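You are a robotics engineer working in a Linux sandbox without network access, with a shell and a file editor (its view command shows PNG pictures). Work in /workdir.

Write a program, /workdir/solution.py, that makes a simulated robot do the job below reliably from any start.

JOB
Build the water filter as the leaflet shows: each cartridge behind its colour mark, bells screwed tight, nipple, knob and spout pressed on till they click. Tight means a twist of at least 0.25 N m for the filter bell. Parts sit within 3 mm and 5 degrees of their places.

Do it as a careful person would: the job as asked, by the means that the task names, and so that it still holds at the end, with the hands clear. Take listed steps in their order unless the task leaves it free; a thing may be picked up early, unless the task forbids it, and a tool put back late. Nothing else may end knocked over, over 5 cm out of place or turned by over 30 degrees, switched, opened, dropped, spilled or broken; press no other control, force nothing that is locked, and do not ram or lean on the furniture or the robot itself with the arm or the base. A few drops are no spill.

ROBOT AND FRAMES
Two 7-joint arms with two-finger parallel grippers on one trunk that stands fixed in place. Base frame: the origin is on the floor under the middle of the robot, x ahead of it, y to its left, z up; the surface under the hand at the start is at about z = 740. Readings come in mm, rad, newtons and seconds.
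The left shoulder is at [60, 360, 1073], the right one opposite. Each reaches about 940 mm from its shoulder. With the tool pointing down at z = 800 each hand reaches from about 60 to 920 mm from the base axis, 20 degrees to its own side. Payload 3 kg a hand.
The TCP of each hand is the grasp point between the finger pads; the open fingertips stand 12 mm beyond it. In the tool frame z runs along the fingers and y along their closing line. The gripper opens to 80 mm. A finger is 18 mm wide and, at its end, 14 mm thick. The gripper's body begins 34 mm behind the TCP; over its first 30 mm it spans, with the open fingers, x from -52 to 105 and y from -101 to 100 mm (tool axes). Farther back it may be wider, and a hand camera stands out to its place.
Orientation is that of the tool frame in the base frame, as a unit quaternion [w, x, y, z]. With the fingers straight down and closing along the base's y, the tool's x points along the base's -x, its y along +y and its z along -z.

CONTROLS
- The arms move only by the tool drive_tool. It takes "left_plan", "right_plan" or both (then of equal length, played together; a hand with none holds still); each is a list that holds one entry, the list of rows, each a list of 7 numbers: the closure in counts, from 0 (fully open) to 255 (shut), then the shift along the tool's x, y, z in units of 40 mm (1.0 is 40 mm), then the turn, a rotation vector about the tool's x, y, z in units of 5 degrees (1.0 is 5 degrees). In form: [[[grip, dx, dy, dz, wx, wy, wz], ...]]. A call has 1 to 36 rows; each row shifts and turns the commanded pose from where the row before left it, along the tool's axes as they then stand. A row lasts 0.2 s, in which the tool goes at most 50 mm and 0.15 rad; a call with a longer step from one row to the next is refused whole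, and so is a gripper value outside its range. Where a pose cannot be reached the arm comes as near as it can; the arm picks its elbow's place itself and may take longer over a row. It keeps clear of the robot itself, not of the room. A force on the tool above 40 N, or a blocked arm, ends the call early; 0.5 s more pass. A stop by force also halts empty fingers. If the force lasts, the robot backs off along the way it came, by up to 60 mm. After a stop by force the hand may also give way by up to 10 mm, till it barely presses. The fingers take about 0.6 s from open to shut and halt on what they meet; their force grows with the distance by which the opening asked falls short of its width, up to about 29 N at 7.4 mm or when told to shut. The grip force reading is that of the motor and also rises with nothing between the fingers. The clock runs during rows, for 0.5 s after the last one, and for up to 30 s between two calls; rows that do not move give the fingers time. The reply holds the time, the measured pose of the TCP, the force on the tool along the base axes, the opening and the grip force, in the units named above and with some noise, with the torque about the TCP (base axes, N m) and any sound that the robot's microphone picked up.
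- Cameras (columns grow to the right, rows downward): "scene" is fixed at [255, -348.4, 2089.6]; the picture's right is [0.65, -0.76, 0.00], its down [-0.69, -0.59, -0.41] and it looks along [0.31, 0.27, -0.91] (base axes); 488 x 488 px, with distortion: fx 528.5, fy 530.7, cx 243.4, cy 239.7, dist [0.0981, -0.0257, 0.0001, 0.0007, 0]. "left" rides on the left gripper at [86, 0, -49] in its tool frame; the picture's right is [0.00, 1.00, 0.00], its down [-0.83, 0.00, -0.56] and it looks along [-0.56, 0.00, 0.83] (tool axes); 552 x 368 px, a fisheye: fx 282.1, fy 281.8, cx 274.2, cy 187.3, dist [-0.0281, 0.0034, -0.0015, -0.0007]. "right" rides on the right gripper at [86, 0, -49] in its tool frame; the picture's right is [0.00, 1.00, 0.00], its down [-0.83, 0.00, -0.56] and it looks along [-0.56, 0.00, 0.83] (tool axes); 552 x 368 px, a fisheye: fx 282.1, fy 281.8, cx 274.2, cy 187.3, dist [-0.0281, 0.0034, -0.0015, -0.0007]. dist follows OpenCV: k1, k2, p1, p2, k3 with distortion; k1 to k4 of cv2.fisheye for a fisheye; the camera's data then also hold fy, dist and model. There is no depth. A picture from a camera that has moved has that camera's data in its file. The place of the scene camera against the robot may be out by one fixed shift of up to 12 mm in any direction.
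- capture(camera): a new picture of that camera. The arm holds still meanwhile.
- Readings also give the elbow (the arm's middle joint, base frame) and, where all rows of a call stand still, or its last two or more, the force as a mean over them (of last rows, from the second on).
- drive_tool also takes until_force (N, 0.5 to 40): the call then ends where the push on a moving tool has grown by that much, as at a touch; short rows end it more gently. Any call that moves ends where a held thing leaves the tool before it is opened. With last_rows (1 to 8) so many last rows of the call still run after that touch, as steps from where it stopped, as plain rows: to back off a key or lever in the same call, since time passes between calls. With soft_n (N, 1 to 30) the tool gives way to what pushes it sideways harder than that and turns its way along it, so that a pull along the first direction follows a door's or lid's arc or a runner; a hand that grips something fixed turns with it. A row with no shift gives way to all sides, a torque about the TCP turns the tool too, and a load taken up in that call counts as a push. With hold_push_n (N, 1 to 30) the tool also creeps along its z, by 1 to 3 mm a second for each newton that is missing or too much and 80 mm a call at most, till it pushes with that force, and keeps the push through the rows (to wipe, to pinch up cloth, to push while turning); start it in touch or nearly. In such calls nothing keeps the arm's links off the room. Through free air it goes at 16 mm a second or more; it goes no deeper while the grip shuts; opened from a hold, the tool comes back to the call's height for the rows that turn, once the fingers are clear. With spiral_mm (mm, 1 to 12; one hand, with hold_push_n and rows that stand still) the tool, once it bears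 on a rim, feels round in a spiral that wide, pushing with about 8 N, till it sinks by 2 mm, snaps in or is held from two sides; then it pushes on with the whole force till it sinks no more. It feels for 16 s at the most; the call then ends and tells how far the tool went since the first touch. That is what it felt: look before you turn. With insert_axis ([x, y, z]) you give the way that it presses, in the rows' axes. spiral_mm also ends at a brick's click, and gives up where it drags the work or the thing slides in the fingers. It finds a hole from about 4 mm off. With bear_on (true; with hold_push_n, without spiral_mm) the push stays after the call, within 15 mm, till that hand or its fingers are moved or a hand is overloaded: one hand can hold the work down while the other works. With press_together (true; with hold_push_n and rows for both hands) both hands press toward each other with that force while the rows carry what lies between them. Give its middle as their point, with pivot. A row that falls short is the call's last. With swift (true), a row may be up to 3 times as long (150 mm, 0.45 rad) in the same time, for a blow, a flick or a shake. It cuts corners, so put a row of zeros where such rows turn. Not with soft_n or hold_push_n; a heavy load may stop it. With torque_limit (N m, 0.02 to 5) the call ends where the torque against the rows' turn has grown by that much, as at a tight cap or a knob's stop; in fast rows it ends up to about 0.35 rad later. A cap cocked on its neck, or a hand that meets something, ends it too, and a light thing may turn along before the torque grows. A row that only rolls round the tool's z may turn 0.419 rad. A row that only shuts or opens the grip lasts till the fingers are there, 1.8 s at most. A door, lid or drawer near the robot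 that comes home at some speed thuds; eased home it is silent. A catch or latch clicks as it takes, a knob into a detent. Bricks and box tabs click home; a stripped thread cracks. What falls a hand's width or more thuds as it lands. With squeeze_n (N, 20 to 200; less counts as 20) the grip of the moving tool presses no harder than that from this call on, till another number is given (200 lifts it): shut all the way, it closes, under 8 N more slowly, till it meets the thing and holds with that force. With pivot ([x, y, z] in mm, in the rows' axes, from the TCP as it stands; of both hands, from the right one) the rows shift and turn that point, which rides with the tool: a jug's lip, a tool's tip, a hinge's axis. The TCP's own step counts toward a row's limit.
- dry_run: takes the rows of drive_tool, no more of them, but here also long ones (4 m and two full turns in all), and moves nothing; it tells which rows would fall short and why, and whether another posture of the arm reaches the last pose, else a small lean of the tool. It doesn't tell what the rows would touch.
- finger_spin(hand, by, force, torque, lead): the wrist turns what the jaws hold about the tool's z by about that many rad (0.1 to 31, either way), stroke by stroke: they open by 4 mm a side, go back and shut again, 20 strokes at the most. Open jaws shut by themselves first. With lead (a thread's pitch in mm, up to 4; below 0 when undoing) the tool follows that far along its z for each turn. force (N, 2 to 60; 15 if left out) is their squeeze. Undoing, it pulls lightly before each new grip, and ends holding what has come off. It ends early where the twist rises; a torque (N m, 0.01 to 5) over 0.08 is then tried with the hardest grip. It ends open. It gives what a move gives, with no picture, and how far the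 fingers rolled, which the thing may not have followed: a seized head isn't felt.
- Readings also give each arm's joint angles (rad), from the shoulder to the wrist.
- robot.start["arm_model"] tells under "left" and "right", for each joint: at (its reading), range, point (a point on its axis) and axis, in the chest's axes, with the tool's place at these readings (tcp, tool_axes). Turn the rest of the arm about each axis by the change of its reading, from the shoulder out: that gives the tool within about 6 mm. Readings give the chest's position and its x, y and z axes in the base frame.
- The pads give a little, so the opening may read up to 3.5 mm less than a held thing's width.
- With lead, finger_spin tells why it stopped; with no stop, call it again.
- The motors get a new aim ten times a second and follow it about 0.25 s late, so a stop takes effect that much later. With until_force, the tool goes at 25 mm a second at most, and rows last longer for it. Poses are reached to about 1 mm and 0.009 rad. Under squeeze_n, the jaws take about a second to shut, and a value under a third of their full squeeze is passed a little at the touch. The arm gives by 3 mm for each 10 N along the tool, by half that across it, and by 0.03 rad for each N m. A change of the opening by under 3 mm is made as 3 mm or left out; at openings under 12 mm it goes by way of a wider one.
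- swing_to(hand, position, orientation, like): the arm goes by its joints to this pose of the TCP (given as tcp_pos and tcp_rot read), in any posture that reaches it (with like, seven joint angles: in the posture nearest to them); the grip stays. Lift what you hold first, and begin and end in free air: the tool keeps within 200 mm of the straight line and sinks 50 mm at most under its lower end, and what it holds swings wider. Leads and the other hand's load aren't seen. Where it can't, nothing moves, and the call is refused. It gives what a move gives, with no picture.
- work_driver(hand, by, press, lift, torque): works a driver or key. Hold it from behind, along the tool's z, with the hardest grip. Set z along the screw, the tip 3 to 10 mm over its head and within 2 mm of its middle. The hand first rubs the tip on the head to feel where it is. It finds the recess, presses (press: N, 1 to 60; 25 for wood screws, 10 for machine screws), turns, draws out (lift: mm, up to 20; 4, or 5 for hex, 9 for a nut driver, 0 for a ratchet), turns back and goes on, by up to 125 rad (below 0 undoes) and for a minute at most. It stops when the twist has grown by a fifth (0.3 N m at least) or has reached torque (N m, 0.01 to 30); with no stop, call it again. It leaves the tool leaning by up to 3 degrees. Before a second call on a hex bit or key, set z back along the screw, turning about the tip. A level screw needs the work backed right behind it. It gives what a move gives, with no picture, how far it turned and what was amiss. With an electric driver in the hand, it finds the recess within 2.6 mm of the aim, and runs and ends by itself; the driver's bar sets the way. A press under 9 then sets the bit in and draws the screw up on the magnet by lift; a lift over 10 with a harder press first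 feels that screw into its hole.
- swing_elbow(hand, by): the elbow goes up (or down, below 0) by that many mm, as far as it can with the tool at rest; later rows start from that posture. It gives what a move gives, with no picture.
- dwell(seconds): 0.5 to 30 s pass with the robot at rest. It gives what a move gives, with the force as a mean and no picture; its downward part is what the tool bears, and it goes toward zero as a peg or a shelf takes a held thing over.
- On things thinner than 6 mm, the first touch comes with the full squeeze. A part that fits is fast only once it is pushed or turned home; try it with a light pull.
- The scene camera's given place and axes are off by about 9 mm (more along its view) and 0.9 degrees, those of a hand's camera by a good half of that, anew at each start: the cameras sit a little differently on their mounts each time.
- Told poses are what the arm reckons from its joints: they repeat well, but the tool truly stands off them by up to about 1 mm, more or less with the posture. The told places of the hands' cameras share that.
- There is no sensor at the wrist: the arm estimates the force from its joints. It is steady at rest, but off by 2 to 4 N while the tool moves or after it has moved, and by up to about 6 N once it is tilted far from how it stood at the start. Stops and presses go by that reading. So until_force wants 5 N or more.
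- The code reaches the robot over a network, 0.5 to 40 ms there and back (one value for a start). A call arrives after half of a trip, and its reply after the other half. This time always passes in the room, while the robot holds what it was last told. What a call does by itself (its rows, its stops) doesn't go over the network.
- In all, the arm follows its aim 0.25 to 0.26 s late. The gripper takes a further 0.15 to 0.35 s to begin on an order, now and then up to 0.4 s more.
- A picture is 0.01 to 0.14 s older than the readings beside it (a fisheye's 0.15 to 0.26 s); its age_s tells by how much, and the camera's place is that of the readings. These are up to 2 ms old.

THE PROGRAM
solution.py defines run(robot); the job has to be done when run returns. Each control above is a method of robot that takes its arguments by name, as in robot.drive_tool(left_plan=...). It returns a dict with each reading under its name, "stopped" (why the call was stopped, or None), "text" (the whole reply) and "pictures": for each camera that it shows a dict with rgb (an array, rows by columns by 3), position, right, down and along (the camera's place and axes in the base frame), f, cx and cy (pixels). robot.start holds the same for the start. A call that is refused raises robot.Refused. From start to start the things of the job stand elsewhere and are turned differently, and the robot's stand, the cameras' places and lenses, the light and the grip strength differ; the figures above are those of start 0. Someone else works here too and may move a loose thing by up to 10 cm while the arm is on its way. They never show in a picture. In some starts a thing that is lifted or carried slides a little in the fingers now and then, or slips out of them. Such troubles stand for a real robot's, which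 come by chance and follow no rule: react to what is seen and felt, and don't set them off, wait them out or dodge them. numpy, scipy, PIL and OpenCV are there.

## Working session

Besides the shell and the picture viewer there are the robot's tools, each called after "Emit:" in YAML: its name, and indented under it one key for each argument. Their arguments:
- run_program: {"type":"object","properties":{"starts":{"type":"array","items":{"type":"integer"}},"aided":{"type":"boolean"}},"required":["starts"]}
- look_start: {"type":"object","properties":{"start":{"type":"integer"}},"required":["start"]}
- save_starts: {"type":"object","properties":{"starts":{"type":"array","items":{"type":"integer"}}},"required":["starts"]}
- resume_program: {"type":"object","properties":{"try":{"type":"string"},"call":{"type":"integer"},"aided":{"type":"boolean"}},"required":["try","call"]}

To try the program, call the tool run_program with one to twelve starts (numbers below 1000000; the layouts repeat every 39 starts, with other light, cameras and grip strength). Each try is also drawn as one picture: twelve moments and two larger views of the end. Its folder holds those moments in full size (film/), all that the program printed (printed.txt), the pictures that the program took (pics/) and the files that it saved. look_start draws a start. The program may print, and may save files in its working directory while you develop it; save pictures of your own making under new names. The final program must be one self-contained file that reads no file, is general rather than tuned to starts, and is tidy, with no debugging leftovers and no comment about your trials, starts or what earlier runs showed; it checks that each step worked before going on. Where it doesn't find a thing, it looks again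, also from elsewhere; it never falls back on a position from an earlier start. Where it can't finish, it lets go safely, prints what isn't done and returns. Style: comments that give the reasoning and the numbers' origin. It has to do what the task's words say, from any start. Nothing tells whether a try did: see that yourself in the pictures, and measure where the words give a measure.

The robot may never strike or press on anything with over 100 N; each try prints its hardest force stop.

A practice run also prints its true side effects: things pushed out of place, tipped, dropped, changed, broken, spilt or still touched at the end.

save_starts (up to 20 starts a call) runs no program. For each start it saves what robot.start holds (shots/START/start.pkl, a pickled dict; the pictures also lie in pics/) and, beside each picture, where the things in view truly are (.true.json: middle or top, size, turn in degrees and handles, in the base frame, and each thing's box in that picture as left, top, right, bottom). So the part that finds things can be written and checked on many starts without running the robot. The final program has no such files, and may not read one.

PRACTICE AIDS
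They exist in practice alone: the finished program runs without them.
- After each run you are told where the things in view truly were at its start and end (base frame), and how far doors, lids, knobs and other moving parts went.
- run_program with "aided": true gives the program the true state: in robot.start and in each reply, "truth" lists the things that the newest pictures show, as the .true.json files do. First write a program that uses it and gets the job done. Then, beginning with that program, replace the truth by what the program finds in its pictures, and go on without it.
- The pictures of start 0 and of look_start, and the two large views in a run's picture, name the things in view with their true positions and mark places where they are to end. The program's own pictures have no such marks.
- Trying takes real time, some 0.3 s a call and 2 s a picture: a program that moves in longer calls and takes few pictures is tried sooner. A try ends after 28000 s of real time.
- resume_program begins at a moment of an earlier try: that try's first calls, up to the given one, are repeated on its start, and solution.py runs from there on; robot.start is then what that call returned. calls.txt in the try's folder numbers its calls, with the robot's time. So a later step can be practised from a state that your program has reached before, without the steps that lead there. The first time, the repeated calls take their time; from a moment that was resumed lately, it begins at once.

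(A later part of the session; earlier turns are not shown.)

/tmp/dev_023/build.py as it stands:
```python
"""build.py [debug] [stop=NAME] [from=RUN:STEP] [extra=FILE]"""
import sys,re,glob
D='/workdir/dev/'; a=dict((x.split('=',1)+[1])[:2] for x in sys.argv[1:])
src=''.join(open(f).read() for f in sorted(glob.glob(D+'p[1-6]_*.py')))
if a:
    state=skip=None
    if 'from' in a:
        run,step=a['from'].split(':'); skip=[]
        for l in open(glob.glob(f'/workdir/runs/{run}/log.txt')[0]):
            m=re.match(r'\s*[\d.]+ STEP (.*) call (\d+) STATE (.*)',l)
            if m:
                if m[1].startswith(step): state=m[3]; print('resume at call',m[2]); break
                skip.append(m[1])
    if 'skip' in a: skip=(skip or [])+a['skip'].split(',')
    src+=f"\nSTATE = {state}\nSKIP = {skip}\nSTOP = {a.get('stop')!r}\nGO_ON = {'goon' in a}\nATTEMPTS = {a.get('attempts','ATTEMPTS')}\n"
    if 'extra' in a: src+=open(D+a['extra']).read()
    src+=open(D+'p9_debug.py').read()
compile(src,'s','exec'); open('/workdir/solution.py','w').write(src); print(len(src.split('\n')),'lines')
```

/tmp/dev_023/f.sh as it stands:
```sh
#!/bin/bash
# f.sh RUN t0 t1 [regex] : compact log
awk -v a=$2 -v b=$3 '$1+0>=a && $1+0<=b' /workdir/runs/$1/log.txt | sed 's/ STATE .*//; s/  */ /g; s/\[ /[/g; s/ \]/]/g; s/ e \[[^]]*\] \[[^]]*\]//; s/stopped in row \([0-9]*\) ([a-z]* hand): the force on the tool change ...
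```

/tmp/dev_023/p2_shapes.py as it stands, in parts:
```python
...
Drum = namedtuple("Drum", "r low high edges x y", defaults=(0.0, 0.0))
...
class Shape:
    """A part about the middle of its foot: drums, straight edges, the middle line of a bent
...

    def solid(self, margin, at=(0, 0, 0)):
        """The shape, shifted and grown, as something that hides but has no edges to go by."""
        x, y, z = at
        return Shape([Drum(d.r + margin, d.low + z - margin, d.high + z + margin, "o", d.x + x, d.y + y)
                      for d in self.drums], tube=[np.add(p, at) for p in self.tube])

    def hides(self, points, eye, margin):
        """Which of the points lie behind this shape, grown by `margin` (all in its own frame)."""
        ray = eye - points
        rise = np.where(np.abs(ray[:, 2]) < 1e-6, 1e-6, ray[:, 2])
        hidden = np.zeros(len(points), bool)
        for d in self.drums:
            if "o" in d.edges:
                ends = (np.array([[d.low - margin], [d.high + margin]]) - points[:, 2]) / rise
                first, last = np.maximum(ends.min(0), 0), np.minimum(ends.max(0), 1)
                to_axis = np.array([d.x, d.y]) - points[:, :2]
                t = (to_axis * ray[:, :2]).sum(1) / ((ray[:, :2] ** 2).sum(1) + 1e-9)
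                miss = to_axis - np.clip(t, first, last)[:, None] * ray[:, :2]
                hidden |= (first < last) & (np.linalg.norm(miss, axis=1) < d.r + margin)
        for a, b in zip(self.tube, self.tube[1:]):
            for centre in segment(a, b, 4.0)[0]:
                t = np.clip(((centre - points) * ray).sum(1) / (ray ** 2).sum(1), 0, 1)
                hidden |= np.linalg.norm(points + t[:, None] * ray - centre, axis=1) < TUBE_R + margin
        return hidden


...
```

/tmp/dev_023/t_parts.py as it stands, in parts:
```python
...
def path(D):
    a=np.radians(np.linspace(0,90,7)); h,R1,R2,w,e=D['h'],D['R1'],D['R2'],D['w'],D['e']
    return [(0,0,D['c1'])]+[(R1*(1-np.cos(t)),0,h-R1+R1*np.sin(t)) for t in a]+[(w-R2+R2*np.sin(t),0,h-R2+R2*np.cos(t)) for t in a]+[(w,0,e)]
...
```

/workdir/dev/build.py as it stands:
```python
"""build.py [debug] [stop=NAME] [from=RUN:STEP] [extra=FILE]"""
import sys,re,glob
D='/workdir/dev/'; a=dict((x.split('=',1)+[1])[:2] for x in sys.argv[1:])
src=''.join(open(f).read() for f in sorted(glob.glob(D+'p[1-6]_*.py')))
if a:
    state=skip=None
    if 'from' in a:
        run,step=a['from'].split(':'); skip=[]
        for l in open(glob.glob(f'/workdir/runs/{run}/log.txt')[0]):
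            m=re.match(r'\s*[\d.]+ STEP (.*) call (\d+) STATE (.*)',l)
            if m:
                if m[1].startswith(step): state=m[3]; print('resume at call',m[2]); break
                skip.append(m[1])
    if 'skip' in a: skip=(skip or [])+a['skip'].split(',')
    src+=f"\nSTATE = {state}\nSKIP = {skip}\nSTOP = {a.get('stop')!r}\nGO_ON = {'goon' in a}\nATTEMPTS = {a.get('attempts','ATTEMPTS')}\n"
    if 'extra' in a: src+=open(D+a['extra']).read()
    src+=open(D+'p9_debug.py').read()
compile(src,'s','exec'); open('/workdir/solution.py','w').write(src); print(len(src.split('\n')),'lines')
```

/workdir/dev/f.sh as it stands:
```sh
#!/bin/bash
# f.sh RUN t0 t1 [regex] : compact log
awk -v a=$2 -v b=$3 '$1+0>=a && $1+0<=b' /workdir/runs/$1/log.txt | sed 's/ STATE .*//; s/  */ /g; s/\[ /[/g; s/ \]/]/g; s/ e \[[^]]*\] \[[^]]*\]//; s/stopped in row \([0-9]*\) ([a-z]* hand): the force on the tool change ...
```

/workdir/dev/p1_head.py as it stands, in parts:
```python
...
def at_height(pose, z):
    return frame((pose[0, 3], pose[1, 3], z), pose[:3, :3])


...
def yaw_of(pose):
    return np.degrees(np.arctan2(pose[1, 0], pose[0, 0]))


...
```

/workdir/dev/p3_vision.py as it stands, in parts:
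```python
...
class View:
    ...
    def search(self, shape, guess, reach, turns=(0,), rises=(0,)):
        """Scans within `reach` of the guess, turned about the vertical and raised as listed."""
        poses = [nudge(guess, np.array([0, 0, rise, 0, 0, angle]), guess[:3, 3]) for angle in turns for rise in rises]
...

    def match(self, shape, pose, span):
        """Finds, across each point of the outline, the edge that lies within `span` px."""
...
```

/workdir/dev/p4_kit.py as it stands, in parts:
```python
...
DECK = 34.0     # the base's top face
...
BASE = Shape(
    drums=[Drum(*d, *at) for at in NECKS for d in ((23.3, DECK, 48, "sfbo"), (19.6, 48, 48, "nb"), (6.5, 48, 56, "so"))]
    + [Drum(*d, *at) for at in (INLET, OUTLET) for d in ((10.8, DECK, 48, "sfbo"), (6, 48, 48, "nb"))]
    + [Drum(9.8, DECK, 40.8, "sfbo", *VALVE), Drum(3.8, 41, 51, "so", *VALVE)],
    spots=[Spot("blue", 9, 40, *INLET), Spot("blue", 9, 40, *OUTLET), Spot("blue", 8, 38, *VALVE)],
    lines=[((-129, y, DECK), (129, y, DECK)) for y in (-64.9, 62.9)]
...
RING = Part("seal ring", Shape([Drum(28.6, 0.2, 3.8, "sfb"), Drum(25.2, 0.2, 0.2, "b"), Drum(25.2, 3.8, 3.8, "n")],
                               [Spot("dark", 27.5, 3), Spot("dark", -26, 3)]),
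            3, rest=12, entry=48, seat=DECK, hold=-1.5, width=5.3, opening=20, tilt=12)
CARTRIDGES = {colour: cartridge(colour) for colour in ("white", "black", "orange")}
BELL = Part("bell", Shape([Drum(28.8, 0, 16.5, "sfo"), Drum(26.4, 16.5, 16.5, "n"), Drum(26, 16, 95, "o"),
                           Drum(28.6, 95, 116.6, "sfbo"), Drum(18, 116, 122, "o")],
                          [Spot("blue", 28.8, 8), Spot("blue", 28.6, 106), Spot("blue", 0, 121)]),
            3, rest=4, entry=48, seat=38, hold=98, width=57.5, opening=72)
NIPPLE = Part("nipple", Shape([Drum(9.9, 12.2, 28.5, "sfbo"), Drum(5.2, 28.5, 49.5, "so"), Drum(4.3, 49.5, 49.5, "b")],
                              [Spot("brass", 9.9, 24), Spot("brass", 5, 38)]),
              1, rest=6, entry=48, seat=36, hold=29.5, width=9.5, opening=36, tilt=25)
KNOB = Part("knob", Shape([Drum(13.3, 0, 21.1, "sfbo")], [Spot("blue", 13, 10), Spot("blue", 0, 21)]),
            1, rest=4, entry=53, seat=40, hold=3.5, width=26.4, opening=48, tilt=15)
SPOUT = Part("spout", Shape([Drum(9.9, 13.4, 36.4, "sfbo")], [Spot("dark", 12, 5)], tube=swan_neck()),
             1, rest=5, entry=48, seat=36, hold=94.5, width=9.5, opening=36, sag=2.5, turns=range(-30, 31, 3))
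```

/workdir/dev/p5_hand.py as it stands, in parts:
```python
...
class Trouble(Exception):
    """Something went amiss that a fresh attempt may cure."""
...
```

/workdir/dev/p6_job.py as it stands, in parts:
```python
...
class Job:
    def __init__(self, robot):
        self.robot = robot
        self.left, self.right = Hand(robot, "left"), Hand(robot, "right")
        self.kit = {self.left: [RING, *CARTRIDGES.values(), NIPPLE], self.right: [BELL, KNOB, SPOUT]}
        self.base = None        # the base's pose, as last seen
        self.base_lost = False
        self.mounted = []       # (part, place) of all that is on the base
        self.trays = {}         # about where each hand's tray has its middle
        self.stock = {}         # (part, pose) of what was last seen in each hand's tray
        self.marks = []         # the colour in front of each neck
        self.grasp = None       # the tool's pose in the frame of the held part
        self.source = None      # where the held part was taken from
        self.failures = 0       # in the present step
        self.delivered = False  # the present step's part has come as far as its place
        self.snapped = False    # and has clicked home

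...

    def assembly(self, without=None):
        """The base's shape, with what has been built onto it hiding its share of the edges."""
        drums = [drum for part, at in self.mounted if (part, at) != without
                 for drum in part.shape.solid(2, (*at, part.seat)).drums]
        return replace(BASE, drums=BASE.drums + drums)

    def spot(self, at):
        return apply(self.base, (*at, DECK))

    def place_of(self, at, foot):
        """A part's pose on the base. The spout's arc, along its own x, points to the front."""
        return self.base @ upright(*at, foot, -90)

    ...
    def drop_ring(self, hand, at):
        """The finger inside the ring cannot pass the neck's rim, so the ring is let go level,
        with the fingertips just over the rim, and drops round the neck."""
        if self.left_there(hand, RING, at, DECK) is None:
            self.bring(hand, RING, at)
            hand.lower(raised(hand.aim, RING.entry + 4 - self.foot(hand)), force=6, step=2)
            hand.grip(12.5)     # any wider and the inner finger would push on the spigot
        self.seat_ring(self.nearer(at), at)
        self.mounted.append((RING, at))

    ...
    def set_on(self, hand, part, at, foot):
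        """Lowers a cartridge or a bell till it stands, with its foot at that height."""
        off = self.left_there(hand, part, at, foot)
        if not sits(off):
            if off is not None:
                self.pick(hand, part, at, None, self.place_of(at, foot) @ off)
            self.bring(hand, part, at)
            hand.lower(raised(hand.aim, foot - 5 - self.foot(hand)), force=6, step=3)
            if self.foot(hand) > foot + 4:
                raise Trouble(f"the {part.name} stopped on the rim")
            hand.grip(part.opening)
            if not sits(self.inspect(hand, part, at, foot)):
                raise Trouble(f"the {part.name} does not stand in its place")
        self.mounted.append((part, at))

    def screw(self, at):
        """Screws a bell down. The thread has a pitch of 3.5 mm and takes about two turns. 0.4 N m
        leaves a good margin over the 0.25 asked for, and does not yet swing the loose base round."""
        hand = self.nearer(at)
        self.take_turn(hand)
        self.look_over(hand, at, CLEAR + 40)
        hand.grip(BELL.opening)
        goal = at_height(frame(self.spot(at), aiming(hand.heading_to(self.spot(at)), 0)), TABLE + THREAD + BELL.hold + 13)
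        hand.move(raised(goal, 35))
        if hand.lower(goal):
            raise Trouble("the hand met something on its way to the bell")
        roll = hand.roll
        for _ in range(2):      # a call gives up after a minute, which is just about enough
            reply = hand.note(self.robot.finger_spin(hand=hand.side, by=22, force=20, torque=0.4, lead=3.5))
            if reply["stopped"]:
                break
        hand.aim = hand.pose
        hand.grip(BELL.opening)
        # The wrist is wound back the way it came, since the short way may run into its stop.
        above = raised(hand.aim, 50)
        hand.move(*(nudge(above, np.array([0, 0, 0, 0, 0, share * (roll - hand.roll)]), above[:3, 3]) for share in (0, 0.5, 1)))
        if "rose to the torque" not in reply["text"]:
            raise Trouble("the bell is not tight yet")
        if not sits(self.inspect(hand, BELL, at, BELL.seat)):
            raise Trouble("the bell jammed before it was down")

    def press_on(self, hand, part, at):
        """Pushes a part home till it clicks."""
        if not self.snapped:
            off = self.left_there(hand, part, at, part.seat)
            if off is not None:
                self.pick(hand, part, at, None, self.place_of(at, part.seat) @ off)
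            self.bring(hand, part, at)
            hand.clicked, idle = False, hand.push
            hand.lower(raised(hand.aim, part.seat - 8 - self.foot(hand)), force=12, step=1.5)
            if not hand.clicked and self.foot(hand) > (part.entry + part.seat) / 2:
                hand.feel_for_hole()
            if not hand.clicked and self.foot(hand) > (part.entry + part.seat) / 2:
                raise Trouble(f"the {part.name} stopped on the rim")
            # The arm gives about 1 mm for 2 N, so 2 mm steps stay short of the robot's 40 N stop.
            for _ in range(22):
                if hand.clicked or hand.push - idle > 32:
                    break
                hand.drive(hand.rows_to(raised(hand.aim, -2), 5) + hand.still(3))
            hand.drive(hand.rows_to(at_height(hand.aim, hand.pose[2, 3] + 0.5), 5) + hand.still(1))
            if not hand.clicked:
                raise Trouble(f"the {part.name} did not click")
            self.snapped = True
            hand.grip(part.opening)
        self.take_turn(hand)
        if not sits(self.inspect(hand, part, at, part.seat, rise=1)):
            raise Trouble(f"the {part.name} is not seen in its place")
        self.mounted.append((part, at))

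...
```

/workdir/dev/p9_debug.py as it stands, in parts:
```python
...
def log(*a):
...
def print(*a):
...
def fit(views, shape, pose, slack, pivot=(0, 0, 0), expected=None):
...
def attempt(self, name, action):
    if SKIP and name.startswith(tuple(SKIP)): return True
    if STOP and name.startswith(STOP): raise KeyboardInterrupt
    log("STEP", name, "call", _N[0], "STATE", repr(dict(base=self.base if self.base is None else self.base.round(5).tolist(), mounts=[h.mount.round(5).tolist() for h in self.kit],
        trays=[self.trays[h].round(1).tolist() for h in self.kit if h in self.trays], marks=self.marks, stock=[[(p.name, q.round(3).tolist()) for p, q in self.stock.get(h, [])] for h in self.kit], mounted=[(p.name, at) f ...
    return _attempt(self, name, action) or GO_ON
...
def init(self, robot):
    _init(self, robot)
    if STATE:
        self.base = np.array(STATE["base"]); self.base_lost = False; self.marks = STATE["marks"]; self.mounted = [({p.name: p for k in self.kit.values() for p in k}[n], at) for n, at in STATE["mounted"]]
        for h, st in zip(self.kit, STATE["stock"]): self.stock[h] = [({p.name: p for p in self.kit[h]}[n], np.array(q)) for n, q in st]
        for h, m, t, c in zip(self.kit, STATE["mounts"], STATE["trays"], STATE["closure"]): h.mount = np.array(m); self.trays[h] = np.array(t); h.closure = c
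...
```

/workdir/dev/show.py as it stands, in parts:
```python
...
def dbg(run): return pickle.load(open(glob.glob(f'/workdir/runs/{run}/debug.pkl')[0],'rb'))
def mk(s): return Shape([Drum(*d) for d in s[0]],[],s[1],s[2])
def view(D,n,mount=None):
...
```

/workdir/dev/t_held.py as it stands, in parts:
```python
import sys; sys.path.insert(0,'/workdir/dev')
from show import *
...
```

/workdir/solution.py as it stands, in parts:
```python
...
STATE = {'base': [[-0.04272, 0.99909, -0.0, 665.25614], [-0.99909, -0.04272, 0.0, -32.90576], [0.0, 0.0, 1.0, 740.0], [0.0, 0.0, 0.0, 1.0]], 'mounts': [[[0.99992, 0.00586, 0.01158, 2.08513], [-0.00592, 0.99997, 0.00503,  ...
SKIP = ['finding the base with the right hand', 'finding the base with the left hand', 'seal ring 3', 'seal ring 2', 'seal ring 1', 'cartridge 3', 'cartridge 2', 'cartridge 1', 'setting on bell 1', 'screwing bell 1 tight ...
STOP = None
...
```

Emit:
resume_program:
  try: "023_start53"
  call: 341
  aided: true

```text
start 53: the program ran to its end; ended at 795 s after 43 calls; force stops 0; side effects: none; picture: runs/025_start53/film.png
truly, at the start (base frame, mm): filter base middle [666.0, -32.0, 769.0], turned -91.0 degrees; seal ring middle [612.0, 390.0, 754.0], turned -102.0 degrees; sediment cartridge middle [778.0, 265.0, 792.0], turned -102.0 degrees; seal ring middle [594.0, 304.0, 754.0], turned -102.0 degrees; carbon cartridge middle [760.0, 179.0, 792.0], turned -102.0 degrees; seal ring middle [576.0, 218.0, 754.0], turned -102.0 degrees; ceramic cartridge middle [796.0, 351.0, 792.0], turned -102.0 degrees; filter bell middle [763.0, -238.0, 804.0], turned -89.0 degrees; filter bell middle [765.0, -326.0, 804.0], turned -89.0 degrees; filter bell middle [768.0, -414.0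, 804.0], turned -89.0 degrees; hose nipple middle [675.0, 215.0, 770.0], turned -102.0 degrees; swan spout middle [612.0, -382.0, 817.0], turned 1.0 degrees; tap knob middle [589.0, -260.0, 755.0], turned -89.0 degrees; aluminium tray middle [690.0, 284.0, 749.0], turned -102.0 degrees
truly, at the end (base frame, mm): filter base middle [666.0, -32.0, 769.0], turned -92.0 degrees; seal ring middle [686.0, -119.0, 776.0], turned -129.0 degrees; sediment cartridge middle [694.0, 53.0, 822.0], turned -126.0 degrees; seal ring middle [695.0, 53.0, 776.0], turned -131.0 degrees; carbon cartridge middle [690.0, -33.0, 822.0], turned -108.0 degrees; seal ring middle [690.0, -33.0, 776.0], turned -120.0 degrees; ceramic cartridge middle [686.0, -119.0, 822.0], turned -155.0 degrees; filter bell middle [687.0, -119.0, 838.0], turned -69.0 degrees; filter bell middle [694.0, 53.0, 838.0], turned -90.0 degrees; filter bell middle [690.0, -33.0, 838.0], turned -64.0 degrees; hose nipple middle [628.0, 82.0, 800.0], turned -114.0 degrees; swan spout middle [590.0, -141.0, 848.0], turned -92.0 degrees; tap knob middle [622.0, -73.0, 791.0], turned -82.0 degrees; baking tray middle [680.0, -328.0, 749.0], turned -89.0 degrees; aluminium tray middle [690.0, 284.0, 749.0], turned -102.0 degrees
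760 spout: the spout stopped on the rim
792 The filter is built.
end 795 s, 42 calls
```

```bash
cd /workdir; W=215 dev/f.sh 025_start53 715 850; python3 dev/show.py 025_start53 12-30 cols=3 sc=0.9
```

```text
 716.7 #4 r [608.7 -354.4 931.8] hd113 tl2 F [-0.53, 0.04, 2.88] o 36.1 g 0.1 
 716.7 fit spout v5 sc 0.78 [609.28 -348.77 744.98] lean [0.43 -2.71] yaw -88.7 vs exp [-0.46 -0.98 -0.04] [-0.36 0.22 -0.23] | err [-1.51 0.86 -1.48] tilt 2 yaw 1.0
 717.9 #6 r [609.9 -354.2 916.1] hd112 tl3 F [-1.0, -0.14, 0.65] o 36.1 g 0.0 
 721.4 #7 r [610.5 -353.6 851.3] hd111 tl2 F [-0.76, 0.19, 1.44] o 36.1 g 0.1 
 721.4 fit spout v8 sc 0.83 [610.1 -349.37 744.97] lean [0.36 -2.41] yaw -89.0 vs exp [0.6 -0.06 0.01] [0.06 -0.3 -0.27] | err [-0.92 0.62 -1.32] tilt 2 yaw 1.0
 722.6 #9 r [610.6 -353.6 851.4] hd111 tl3 F [-0.21, 0.14, 0.93] o 9.1 g 38.3 
 724.1 #10 r [610.4 -353.6 875.8] hd111 tl3 F [-2.41, -0.38, 0.35] o 9.5 g 37.9 
 728.4 #11 r [591.7 -151.7 1031.5] hd18 tl0 F [-1.64, 0.87, 1.67] o 9.1 g 38.3 
 728.4 fit spout v12 sc 0.19 [592.52 -151.06 922.85] lean [-0.46 -0.12] yaw 177.8 vs exp [0.05 -0.51 -2.12] [-0.05 0. 0.23] | err [-13.03 -1.12 10.62] tilt 20 yaw -84.0
 730.0 #13 l [480.1 379.8 1059.9] hd0 tl0 F [-0.99, 0.12, 1.17] o 80.2 g 0.1 
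 732.9 #14 l [489.4 65.7 1071.4] hd-65 tl40 F [-0.7, -0.83, 1.74] o 80.2 g 0.1 
 735.8 #16 l [480.2 380.4 1058.] hd0 tl1 F [-0.69, 0.9, -0.05] o 80.2 g 0.2 
 735.8 fit spout v12 sc 0.75 [626.05 -136.84 923.47] lean [-17.4 -7.91] yaw -176.4 vs exp [-0.03 -0.09 0.14] [0.48 -0.42 0.56] | err [0.71 0.48 -1.75] tilt 20 yaw -84.0
 735.8 fit base v12 sc 0.71 [664.27 -33.97 740.03] lean [-0. 0.] yaw -92.7 vs exp [1.1 -0.94 0.03] [0. -0. -0.21] | err [-1.73 -1.97 0.03] tilt 0 yaw -92.0
 739.2 #17 r [616.6 -143.2 914.3] hd11 tl19 F [-1.17, 2.03, -0.82] o 9.1 g 38.1 
 739.2 fit spout v18 sc 0.70 [616.21 -145.1 799.87] lean [-0.1 0.33] yaw 177.7 vs exp [-0. 0.65 -0.11] [0.14 0.03 0.33] | err [0.11 -0.53 -2.19] tilt 1 yaw -92.0
 739.2 fit base v18 sc 0.70 [664.11 -33.76 740.08] lean [-0. 0.] yaw -92.6 vs exp [1.22 -0.1 0.08] [-0. 0. 0.02] | err [-1.89 -1.76 0.08] tilt 0 yaw -92.0
 740.4 #19 r [616.8 -142.9 908.8] hd10 tl19 F [-2.2, 1.61, 1.75] o 9.1 g 38.3 
 743.3 #20 r [617.4 -142.1 899.9] hd10 tl19 F [-0.9, 1.1, 0.7] o 9.1 g 37.9 ["TOUCH row 12
 760.2 #21 r [612.4 -139.8 899.] hd10 tl19 F [-0.73, 1.43, 8.41] o 9.1 g 37.9 ['the right tool went since the first touch: [-5.4, 2.0, -1.0]']
 760.2 PRINT spout: the spout stopped on the rim
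 761.8 #22 r [611. -138.9 925.5] hd10 tl19 F [-0.64, 2.37, 0.06] o 9.1 g 38.2 
 764.5 #23 r [408.2 -178.8 1035.5] hd11 tl19 F [-2.07, 2.08, 0.75] o 9.1 g 37.9 
 764.5 fit spout v24 sc 0.32 [407.43 -179.27 921.47] lean [0.1 -0.45] yaw 177.0 vs exp [-0.02 0.35 0.42] [0.11 0.01 -0.52] | err [-1.41 7.66 -1.47] tilt 3 yaw -80.0
 765.2 #25 l [480. 380.1 1058.] hd0 tl0 F [-0.72, 0.89, 1.88] o 80.2 g 0.2 
 768.1 #26 l [306.6 38.5 1074.7] hd-65 tl40 F [-1.05, 0.11, 1.63] o 80.2 g 0.1 
 771.1 #28 l [480.3 380.2 1059.4] hd-0 tl0 F [0.38, -0.45, 0.47] o 80.2 g 0.1 
 771.1 fit spout v24 sc 0.81 [410.68 -183.59 922.63] lean [-1.2 2.16] yaw -169.9 vs exp [-0.38 0.25 -0.29] [0.28 -0.15 0.37] | err [0.62 0.05 -0.84] tilt 3 yaw -80.0
 771.1 fit base v24 sc 0.65 [666.88 -31.57 740.01] lean [-0. 0.] yaw -92.9 vs exp [0.2 0.36 0.01] [0. -0. 0.71] | err [0.88 0.43 0.01] tilt 0 yaw -92.0
 774.7 #29 r [618.7 -140.6 913.8] hd-2 tl20 F [-0.73, 0.01, 1.12] o 9.1 g 37.9 
 774.7 fit spout v30 sc 0.67 [618.79 -141.13 799.79] lean [-0.08 -0.13] yaw 177.1 vs exp [0.04 0.04 -1.01] [-0.11 -0. 0.03] | err [0.74 -0.84 -2.24] tilt 1 yaw -93.0
 774.7 fit base v30 sc 0.81 [666.13 -33.12 740.29] lean [0. -0.] yaw -92.6 vs exp [0.11 0.66 0.29] [-0. 0. 0.28] | err [0.13 -1.12 0.29] tilt 0 yaw -92.0
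 775.9 #31 r [617.9 -142.9 908.5] hd-2 tl20 F [-0.04, 0.66, 1.25] o 9.1 g 37.6 
 780.2 #32 r [619.1 -142.3 888.4] hd-2 tl20 F [-1.0, 1.5, 3.1] o 9.1 g 38.1 ["TOUCH row 19
 781.6 #33 r [619.3 -142.2 888.3] hd-2 tl20 F [-1.91, 1.2, 6.94] o 9.1 g 38.0 
 782.9 #34 r [619.6 -142. 888.2] hd-2 tl20 F [-2.9, 0.88, 11.55] o 9.1 g 38.1 
 784.2 #35 r [619.6 -142.2 888.2] hd-2 tl20 F [-3.12, 1.25, 15.45] o 9.1 g 37.7 
 785.5 #36 r [619.7 -142. 887.2] hd-2 tl20 F [-3.54, 1.52, 18.18] o 9.1 g 38.2 ['heard: snap']
 786.6 #37 r [619.6 -142. 887.2] hd-2 tl20 F [2.2, 3.6, 2.5] o 9.1 g 38.3 
 787.9 #38 r [619. -142.9 887.] hd-2 tl20 F [0.36, 2.85, 3.14] o 36.1 g 0.0 
 789.2 #39 r [618.9 -142.3 912.3] hd-2 tl20 F [-0.76, 1.86, 1.62] o 36.1 g 0.1 
 792.0 #40 r [618.8 -143.2 950.5] hd46 tl0 F [-0.1, 1.62, 2.3] o 36.1 g 0.1 
 792.0 fit base v41 sc 0.71 [661.75 -32.92 740.07] lean [0. -0.] yaw -92.6 vs exp [-0.15 -1.25 0.07] [-0. 0. 0.05] | err [-4.25 -0.92 0.07] tilt 0 yaw -92.0
 792.0 fit spout v41 sc 0.70 [614.57 -143.67 775.66] lean [1.79 -0.1] yaw 178.1 vs exp [-0.78 0.48 -0.34] [-0.03 -1.8 0.7] | err [-2.15 -1.84 0.54] tilt 0 yaw -92.0
 792.0 PRINT The filter is built.
 792.0 STEP clearing the left hand call 41
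 792.0 STEP clearing the right hand call 41
 794.9 #42 r [479.6 -380.3 1059.3] hd-0 tl0 F [-0.32, 0.22, 2.36] o 36.1 g 0.0 
```

View /workdir/v/a.png

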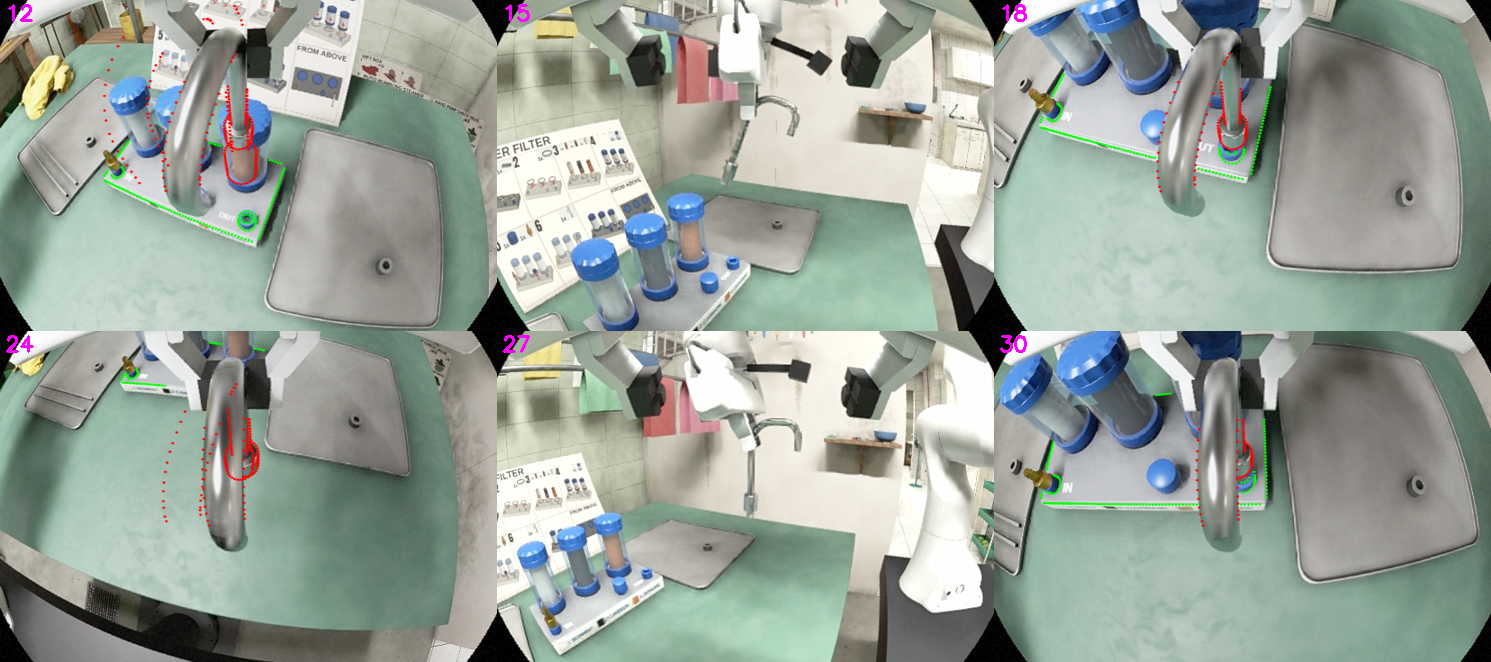

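```bash
cd /workdir; cat > dev/t_bs.py <<'EOF'
import sys,re,glob,numpy as np
np.set_printoptions(precision=1,floatmode='fixed',sign=' ',suppress=True)
R={}
for f in sorted(g for p in sys.argv[1:] for g in glob.glob(f'/workdir/runs/{p}*/log.txt')):
    k=0
    for l in open(f):
        m=re.search(r'STEP (.*) call',l)
        if m: step=re.sub(r' \d','',m[1]); k=0
        m=re.search(r'fit base v(\d+) sc ([\d.]+).* yaw (\S+) vs.*err \[(.*?)\].*yaw (\S+)',l)
        if m and not step.startswith('find'):
            R.setdefault((step,min(k,2)),[]).append([float(m[2])*100,*map(float,m[4].split()),float(m[3])-float(m[5])]); k+=1
            e=R[(step,min(k-1,2))][-1]
            if np.hypot(e[1],e[2])>2.8: print(f[14:26],step,m[1],np.array(e))
for k,r in R.items():
    r=np.array(r); print('%-28s'%str(k),len(r),'mean',r.mean(0),'sd',r.std(0),'min sc',r[:,0].min())
EOF
python3 dev/t_bs.py 021 023; python3 dev/show.py 025_start53 18 41 cols=1 sc=2.6 "box=(1100,520)"
```

```text
021_start4/l nipple 290 [69.0 -0.6  2.8 -0.0  0.8]
021_start4/l spout 330 [70.0 -4.0  0.6  0.1  1.0]
021_start5/l cartridge 98 [92.0 -0.1  2.9  0.3  0.0]
021_start5/l cartridge 118 [91.0 -1.2  2.6 -0.2  0.0]
021_start5/l spout 320 [60.0 -7.8 -1.1  0.1  0.2]
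021_start6/l cartridge 138 [86.0  2.1  2.8 -0.1  0.1]
021_start6/l spout 326 [61.0 -6.1 -1.1  0.1  0.3]
023_start42/ spout 337 [72.0 -2.9 -1.1  0.1  0.3]
023_start46/ spout 368 [66.0 -2.6 -1.1  0.1 -0.6]
023_start47/ spout 353 [77.0 -3.1 -1.0 -0.1 -0.4]
023_start48/ spout 340 [60.0 -3.6 -1.6  0.1  0.0]
023_start48/ spout 369 [59.0 -3.4 -0.3  0.1  0.8]
023_start49/ spout 341 [69.0 -2.5 -1.9  0.0  0.2]
023_start50/ spout 345 [72.0 -4.3 -0.8  0.0  0.7]
023_start51/ cartridge 129 [86.0 -0.7  2.7 -0.3  0.0]
023_start51/ nipple 301 [74.0 -2.8  2.7 -0.0  0.0]
023_start52/ spout 351 [68.0 -3.6 -0.0  0.0  0.5]
023_start53/ spout 364 [58.0 -8.9 -3.4  0.0 -0.5]
023_start53/ spout 387 [57.0 -4.3 -0.5  0.0 -0.4]
('seal ring', 0)             56 mean [80.9  0.3  0.5 -0.0  0.1] sd [ 3.2  0.7  1.0  0.3  0.3] min sc 74.0
('seal ring', 1)             56 mean [ 70.1   0.6   0.5   0.3   0.2] sd [ 6.0  0.8  0.9  0.3  0.3] min sc 49.0
('seal ring', 2)             116 mean [ 86.9   0.1   0.1   0.1   0.1] sd [ 3.3  0.6  1.0  0.3  0.3] min sc 75.0
('cartridge', 0)             48 mean [88.2 -0.1  0.6  0.0  0.2] sd [ 3.2  0.8  1.2  0.2  0.3] min sc 82.0
('cartridge', 1)             48 mean [ 86.8   0.4   0.3   0.2   0.2] sd [ 4.5  0.7  1.1  0.2  0.3] min sc 69.0
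('cartridge', 2)             48 mean [ 87.8   0.0   0.2   0.0   0.1] sd [ 3.4  0.7  1.1  0.2  0.3] min sc 78.0
('setting on bell', 0)       48 mean [84.0 -0.4 -0.4 -0.1  0.2] sd [ 3.6  1.0  0.8  0.1  0.4] min sc 74.0
('setting on bell', 1)       48 mean [83.5  0.0 -0.2 -0.1  0.1] sd [ 5.6  0.8  0.8  0.2  0.4] min sc 52.0
('setting on bell', 2)       52 mean [83.9 -0.2 -0.3 -0.0  0.2] sd [ 2.9  0.9  0.7  0.2  0.5] min sc 77.0
('screwing bell tight', 0)   48 mean [85.0  0.0 -0.2  0.1  0.2] sd [ 2.2  0.9  0.8  0.2  0.4] min sc 78.0
('screwing bell tight', 1)   48 mean [85.0 -0.0 -0.2  0.0  0.1] sd [ 2.6  0.8  0.9  0.2  0.4] min sc 79.0
('nipple', 0)                16 mean [74.6 -0.3  1.0  0.1  0.2] sd [ 3.6  0.7  0.8  0.1  0.3] min sc 68.0
('nipple', 1)                16 mean [67.1 -0.0  0.9  0.3  0.2] sd [ 2.9  0.7  0.7  0.2  0.3] min sc 60.0
('nipple', 2)                16 mean [75.1 -0.7  1.5  0.1  0.1] sd [ 3.1  0.8  0.8  0.1  0.3] min sc 69.0
('knob', 0)                  16 mean [78.8 -0.1 -0.2 -0.0  0.1] sd [ 5.5  0.9  0.6  0.1  0.5] min sc 63.0
('knob', 1)                  16 mean [76.1 -0.1  0.0 -0.3  0.0] sd [ 3.2  0.8  0.6  0.2  0.5] min sc 67.0
('knob', 2)                  16 mean [79.2 -0.2 -0.3 -0.1  0.2] sd [ 4.5  0.6  0.7  0.1  0.5] min sc 68.0
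('spout', 0)                 16 mean [70.8 -1.9 -0.7  0.0 -0.1] sd [ 3.3  1.2  0.8  0.0  0.6] min sc 65.0
('spout', 1)                 16 mean [74.9 -0.3 -0.3  0.0  0.0] sd [ 6.1  1.3  0.7  0.1  0.4] min sc 60.0
('spout', 2)                 24 mean [70.1 -1.8 -0.9  0.1  0.0] sd [ 7.8  2.5  0.9  0.1  0.5] min sc 56.99999999999999
('screwing bell tight', 2)   1 mean [88.0 -0.7  1.2 -0.2  0.2] sd [ 0.0  0.0  0.0  0.0  0.0] min sc 88.0
```

View /workdir/v/a.png

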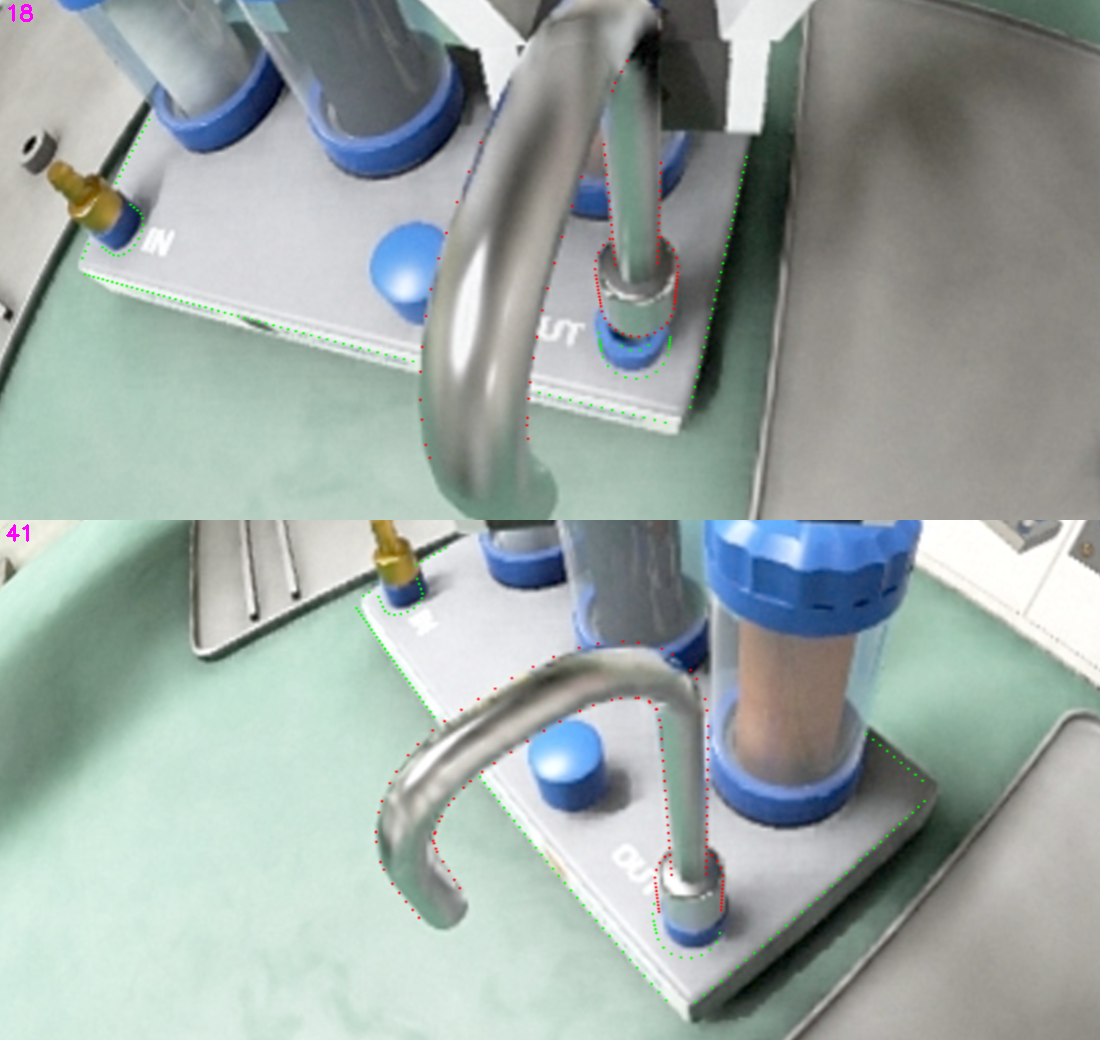

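```bash
cd /workdir; python3 - <<'EOF'
def rep(a,b):
    global s
    assert s.count(a)==1,(s.count(a),a); s=s.replace(a,b)
def sub(a,b,new):
    global s
    i=s.index(a); j=s.index(b,i); s=s[:i]+new+s[j:]
p='dev/p2_shapes.py'; s=open(p).read()
sub("    def solid(","    def hides(",'''    def solid(self, margin):
        """The shape, grown, as something that hides but has no edges to go by."""
        return Shape([Drum(d.r + margin, d.low - margin, d.high + margin, "o", d.x, d.y) for d in self.drums], tube=self.tube)

''')
open(p,'w').write(s)
p='dev/p6_job.py'; s=open(p).read()
sub("    def assembly(","    def spot(",'''    def assembly(self, without=None):
        """The base's shape with what has been built onto it. Rings and cartridges have 1 to 2 mm
        of play, so their edges tell nothing about the base: they only hide, till a bell covers them."""
        drums = list(BASE.drums)
        for (part, at), foot in self.mounted.items():
            has_play = part is RING or part in CARTRIDGES.values()
            if (part, at) != without and not (has_play and (BELL, at) in self.mounted):
                drums += [Drum(d.r, d.low + foot, d.high + foot, d.edges, *at)
                          for d in (part.shape.solid(2) if has_play else part.shape).drums]
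        return replace(BASE, drums=drums)

''')
rep("self.mounted = []       # (part, place) of all that is on the base","self.mounted = {}       # for each (part, place) on the base, the height of the part's foot")
rep("self.mounted.append((RING, at))","self.mounted[RING, at] = DECK")
rep('''does not stand in its place")
        self.mounted.append((part, at))''','''does not stand in its place")
        self.mounted[part, at] = foot''')
rep('''is not seen in its place")
        self.mounted.append((part, at))''','''is not seen in its place")
        self.mounted[part, at] = part.seat''')
rep('''            raise Trouble("the bell is not tight yet")
''','''            raise Trouble("the bell is not tight yet")
        self.mounted[BELL, at] = BELL.seat
''')
open(p,'w').write(s)
p='dev/p9_debug.py'; s=open(p).read()
rep("mounted=[(p.name, at) for p, at in self.mounted]","mounted=[(p.name, at, z) for (p, at), z in self.mounted.items()]")
rep('''self.mounted = [({p.name: p for k in self.kit.values() for p in k}[n], at) for n, at in STATE["mounted"]]''','''P = {p.name: p for k in self.kit.values() for p in k}; self.mounted = {(P[m[0]], m[1]): m[2] if len(m) > 2 else P[m[0]].seat for m in STATE["mounted"]}''')
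open(p,'w').write(s)
EOF
cat > dev/t_bs2.py <<'EOF'
import sys; sys.path.insert(0,'/workdir/dev')
from t_held import *
import re,types
exec(open('/workdir/dev/p5_hand.py').read()+open('/workdir/dev/p6_job.py').read())
np.set_printoptions(precision=1,floatmode='fixed',sign=' ',suppress=True)
P={p.name:p for p in (RING,BELL,KNOB,NIPPLE,SPOUT,*CARTRIDGES.values())}; R={}
for run in sorted(g for p in sys.argv[1:] for g in glob.glob(f'/workdir/runs/{p}*')):
    D=dbg(run.split('/')[-1]); steps=[(int(m[2]),m[1],eval(m[3])) for l in open(run+'/log.txt') for m in [re.match(r'\s*[\d.]+ STEP (.*) call (\d+) STATE (.*)',l)] if m]
    last=None;prev=None
    for f in D['fits']:
        if f['name']!='base': continue
        c,name,st=[s for s in steps if s[0]<f['n']][-1]; before=prev; prev=f['pose']
        if not name.startswith(('setting on bell 3','nipple','knob','spout')): continue
        k=k+1 if name==last else 0; last=name
        job=types.SimpleNamespace(mounted={(P[m[0]],m[1]):P[m[0]].seat for m in st['mounted']})
        v=view(D,f['n']); v.in_front=[(mk(s),p) for s,p in f['front']]; shape=replace(Job.assembly(job),spots=[])
        views=[v0,v] if k==1 else [v]; v0=v
        s=fit(views,shape,v.search(shape,at_height(before,740),8,range(-3,4))[0].pose,(3,3,.3,0,0,1))
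        T=[t for t in v.truth if 'base' in t['name']][0]
        e=lambda p:np.r_[(p[:3,3]-T['centre'])[:2],yaw_of(p)-T['yaw']]
        R.setdefault((name[:7],min(k,2)),[]).append(np.r_[e(f['pose']),e(s.pose),100*s.score])
        if np.hypot(*e(s.pose)[:2])>2.6: print(run[-11:],name,f['n'],e(f['pose']),e(s.pose))
for k,r in R.items():
    r=np.array(r); print('%-16s'%str(k),len(r),'old',r[:,:3].mean(0),r[:,:3].std(0),'new',r[:,3:].mean(0),r[:,3:].std(0),r[:,6].min())
EOF
python3 dev/t_bs2.py 021 023
```

```text
023_start47 nipple 284 [-1.4 -0.6  0.2] [-2.8  0.1  0.8]
023_start51 nipple 301 [-2.8  2.7 -0.0] [-2.5  2.1  0.1]
023_start53 spout 427 [-1.4 -1.6 -0.7] [-5.1 -2.7 -2.6]
('setting', 0)   16 old [-0.7 -0.6  0.1] [ 1.0  0.7  0.5] new [-0.6 -0.8 -0.0 80.7] [ 0.9  0.7  0.4  2.1] 75.28653026345455
('setting', 1)   16 old [-0.0 -0.3  0.1] [ 0.9  0.7  0.5] new [-0.1 -0.8  0.1 77.9] [ 0.9  0.8  0.5  2.4] 72.91984851175386
('setting', 2)   18 old [-0.5 -0.7  0.1] [ 0.8  0.7  0.4] new [-0.5 -0.9  0.1 79.4] [ 0.8  0.7  0.4  2.2] 74.94233420500386
('nipple', 0)    16 old [-0.3  1.0  0.2] [ 0.7  0.8  0.3] new [-0.4  1.0  0.2 75.1] [ 0.9  0.6  0.3  1.7] 71.96544675234702
('nipple', 1)    16 old [-0.0  0.9  0.2] [ 0.7  0.7  0.3] new [  0.2   0.6   0.1  64.3] [ 0.7  0.7  0.3  2.1] 59.92279716913649
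('nipple', 2)    16 old [-0.7  1.5  0.1] [ 0.8  0.8  0.3] new [-0.6  1.1  0.1 75.2] [ 0.8  0.7  0.3  1.4] 72.65984682034492
('knob', 0)      16 old [-0.1 -0.2  0.1] [ 0.9  0.6  0.5] new [ 0.0 -0.3  0.0 77.5] [ 0.9  0.6  0.5  2.8] 69.43554176513034
('knob', 1)      16 old [-0.1  0.0  0.1] [ 0.8  0.6  0.5] new [-0.1 -0.1 -0.0 71.2] [ 0.7  0.6  0.5  1.9] 66.02154157648106
('knob', 2)      16 old [-0.2 -0.3  0.2] [ 0.6  0.7  0.5] new [-0.1 -0.4  0.1 77.8] [ 0.6  0.6  0.5  2.4] 71.39450323670933
('spout', 0)     16 old [-1.9 -0.7 -0.1] [ 1.2  0.8  0.5] new [-0.5 -0.8 -0.5 72.0] [ 1.1  0.7  0.5  4.1] 58.34854235050282
('spout', 1)     16 old [-0.3 -0.3  0.0] [ 1.3  0.7  0.5] new [-0.3 -0.5 -0.1 69.5] [ 0.9  0.6  0.5  4.2] 57.13254913849997
('spout', 2)     24 old [-1.8 -0.9  0.0] [ 2.5  0.9  0.5] new [-0.6 -0.5 -0.2 71.1] [ 1.3  0.7  0.7  7.1] 44.794389220891006
```

```bash
cd /workdir; python3 dev/build.py "from=023_start48:spout"
```

```text
resume at call 326
1166 lines
```

Emit:
resume_program:
  try: "023_start48"
  call: 326
  aided: true

```text
start 48: the program ran to its end; ended at 735 s after 32 calls; force stops 0; side effects: none; picture: runs/026_start48/film.png
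truly, at the start (base frame, mm): filter base middle [710.0, -70.0, 769.0], turned -90.0 degrees; seal ring middle [662.0, 340.0, 754.0], turned -102.0 degrees; sediment cartridge middle [828.0, 215.0, 792.0], turned -102.0 degrees; seal ring middle [644.0, 254.0, 754.0], turned -102.0 degrees; carbon cartridge middle [810.0, 129.0, 792.0], turned -102.0 degrees; seal ring middle [626.0, 168.0, 754.0], turned -102.0 degrees; ceramic cartridge middle [846.0, 301.0, 792.0], turned -102.0 degrees; filter bell middle [821.0, -284.0, 804.0], turned -92.0 degrees; filter bell middle [817.0, -372.0, 804.0], turned -92.0 degrees; filter bell middle [814.0, -460.0, 804.0], turned -92.0 degrees; hose nipple middle [725.0, 165.0, 770.0], turned -102.0 degrees; swan spout middle [660.0, -417.0, 817.0], turned -3.0 degrees; tap knob middle [646.0, -295.0, 755.0], turned -92.0 degrees; baking tray middle [732.0, -369.0, 749.0], turned -92.0 degrees; aluminium tray middle [740.0, 234.0, 749.0], turned -102.0 degrees
truly, at the end (base frame, mm): filter base middle [709.0, -69.0, 769.0], turned -91.0 degrees; seal ring middle [732.0, -155.0, 776.0], turned -134.0 degrees; sediment cartridge middle [735.0, 16.0, 822.0], turned -120.0 degrees; seal ring middle [735.0, 17.0, 776.0], turned -125.0 degrees; carbon cartridge middle [733.0, -69.0, 822.0], turned -93.0 degrees; seal ring middle [734.0, -70.0, 776.0], turned -123.0 degrees; ceramic cartridge middle [732.0, -155.0, 822.0], turned -111.0 degrees; filter bell middle [732.0, -155.0, 838.0], turned -73.0 degrees; filter bell middle [735.0, 17.0, 838.0], turned -95.0 degrees; filter bell middle [733.0, -69.0, 838.0], turned -53.0 degrees; hose nipple middle [669.0, 44.0, 800.0], turned -114.0 degrees; swan spout middle [635.0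, -179.0, 848.0], turned -90.0 degrees; tap knob middle [666.0, -111.0, 791.0], turned -47.0 degrees; baking tray middle [732.0, -369.0, 749.0], turned -92.0 degrees; aluminium tray middle [740.0, 234.0, 749.0], turned -102.0 degrees
732 The filter is built.
end 735 s, 31 calls
```

```bash
cd /workdir; W=215 dev/f.sh 026_start48 690 850 'PRINT|fit|TOUCH|heard'; python3 dev/build.py debug
```

```text
 691.9 fit spout v5 sc 0.80 [661.67 -384.88 744.95] lean [-0.05 -2.46] yaw -92.4 vs exp [0.06 -0.2 -0.05] [-0.07 -0.04 0.42] | err [0.4 0.08 -1.36] tilt 2 yaw -3.0
 696.6 fit spout v8 sc 0.83 [662.04 -384.8 744.94] lean [-0.22 -2.34] yaw -92.5 vs exp [-0.1 0.37 -0.02] [0.17 -0.11 -0.07] | err [0.52 0.31 -1.31] tilt 2 yaw -3.0
 703.8 fit spout v12 sc 0.35 [640.25 -188.71 923.21] lean [0.07 -0.19] yaw 179.7 vs exp [0.16 -0.53 -1.84] [-0.07 -0.05 0.62] | err [2.33 0.19 5.25] tilt 3 yaw -89.0
 711.1 fit spout v12 sc 0.64 [638.77 -186.18 916.11] lean [0.22 -2.08] yaw -178.7 vs exp [0.21 0.47 0.4] [0.27 0.03 0.39] | err [1.05 -0.43 -1.85] tilt 3 yaw -89.0
 711.1 fit base v12 sc 0.72 [709.55 -69.48 739.9] lean [-0. 0.] yaw -91.6 vs exp [0.7 0.69 -0.1] [0. -0. 0.2] | err [0.55 -0.48 -0.1] tilt 0 yaw -91.0
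 714.2 fit spout v18 sc 0.62 [663.41 -180.34 800.1] lean [0.05 -0.04] yaw 178.9 vs exp [0.12 -0.58 -0.37] [-0.25 -0.03 0.21] | err [0.48 0.15 -1.87] tilt 0 yaw -91.0
 714.2 fit base v18 sc 0.70 [708.47 -69.48 740.04] lean [-0. 0.] yaw -91.0 vs exp [-0.01 0.27 0.04] [-0. 0. -0.4] | err [-0.53 -0.48 0.04] tilt 0 yaw -91.0
 720.0 #20 r [665.5 -179.2 890.7] hd17 tl2 F [-0.3, 0.7, 1.0] o 9.2 g 43.1 ["TOUCH row 19
 726.6 #25 r [666.3 -178.6 889.7] hd16 tl2 F [-4.49, -0.47, 17.28] o 9.2 g 42.7 ['heard: snap']
 731.8 fit base v30 sc 0.72 [708.17 -68.73 739.71] lean [-0. 0.] yaw -90.9 vs exp [-0.77 1.16 -0.29] [0. -0. 0.08] | err [-0.83 0.27 -0.29] tilt 0 yaw -91.0
 731.8 fit spout v30 sc 0.58 [663.39 -180.18 775.8] lean [-0.24 0.11] yaw -179.9 vs exp [0.08 -0.14 -0.2] [0.11 0.24 1.06] | err [-0.91 -1.11 -0.32] tilt 0 yaw -90.0
 731.8 PRINT The filter is built.
1166 lines
```

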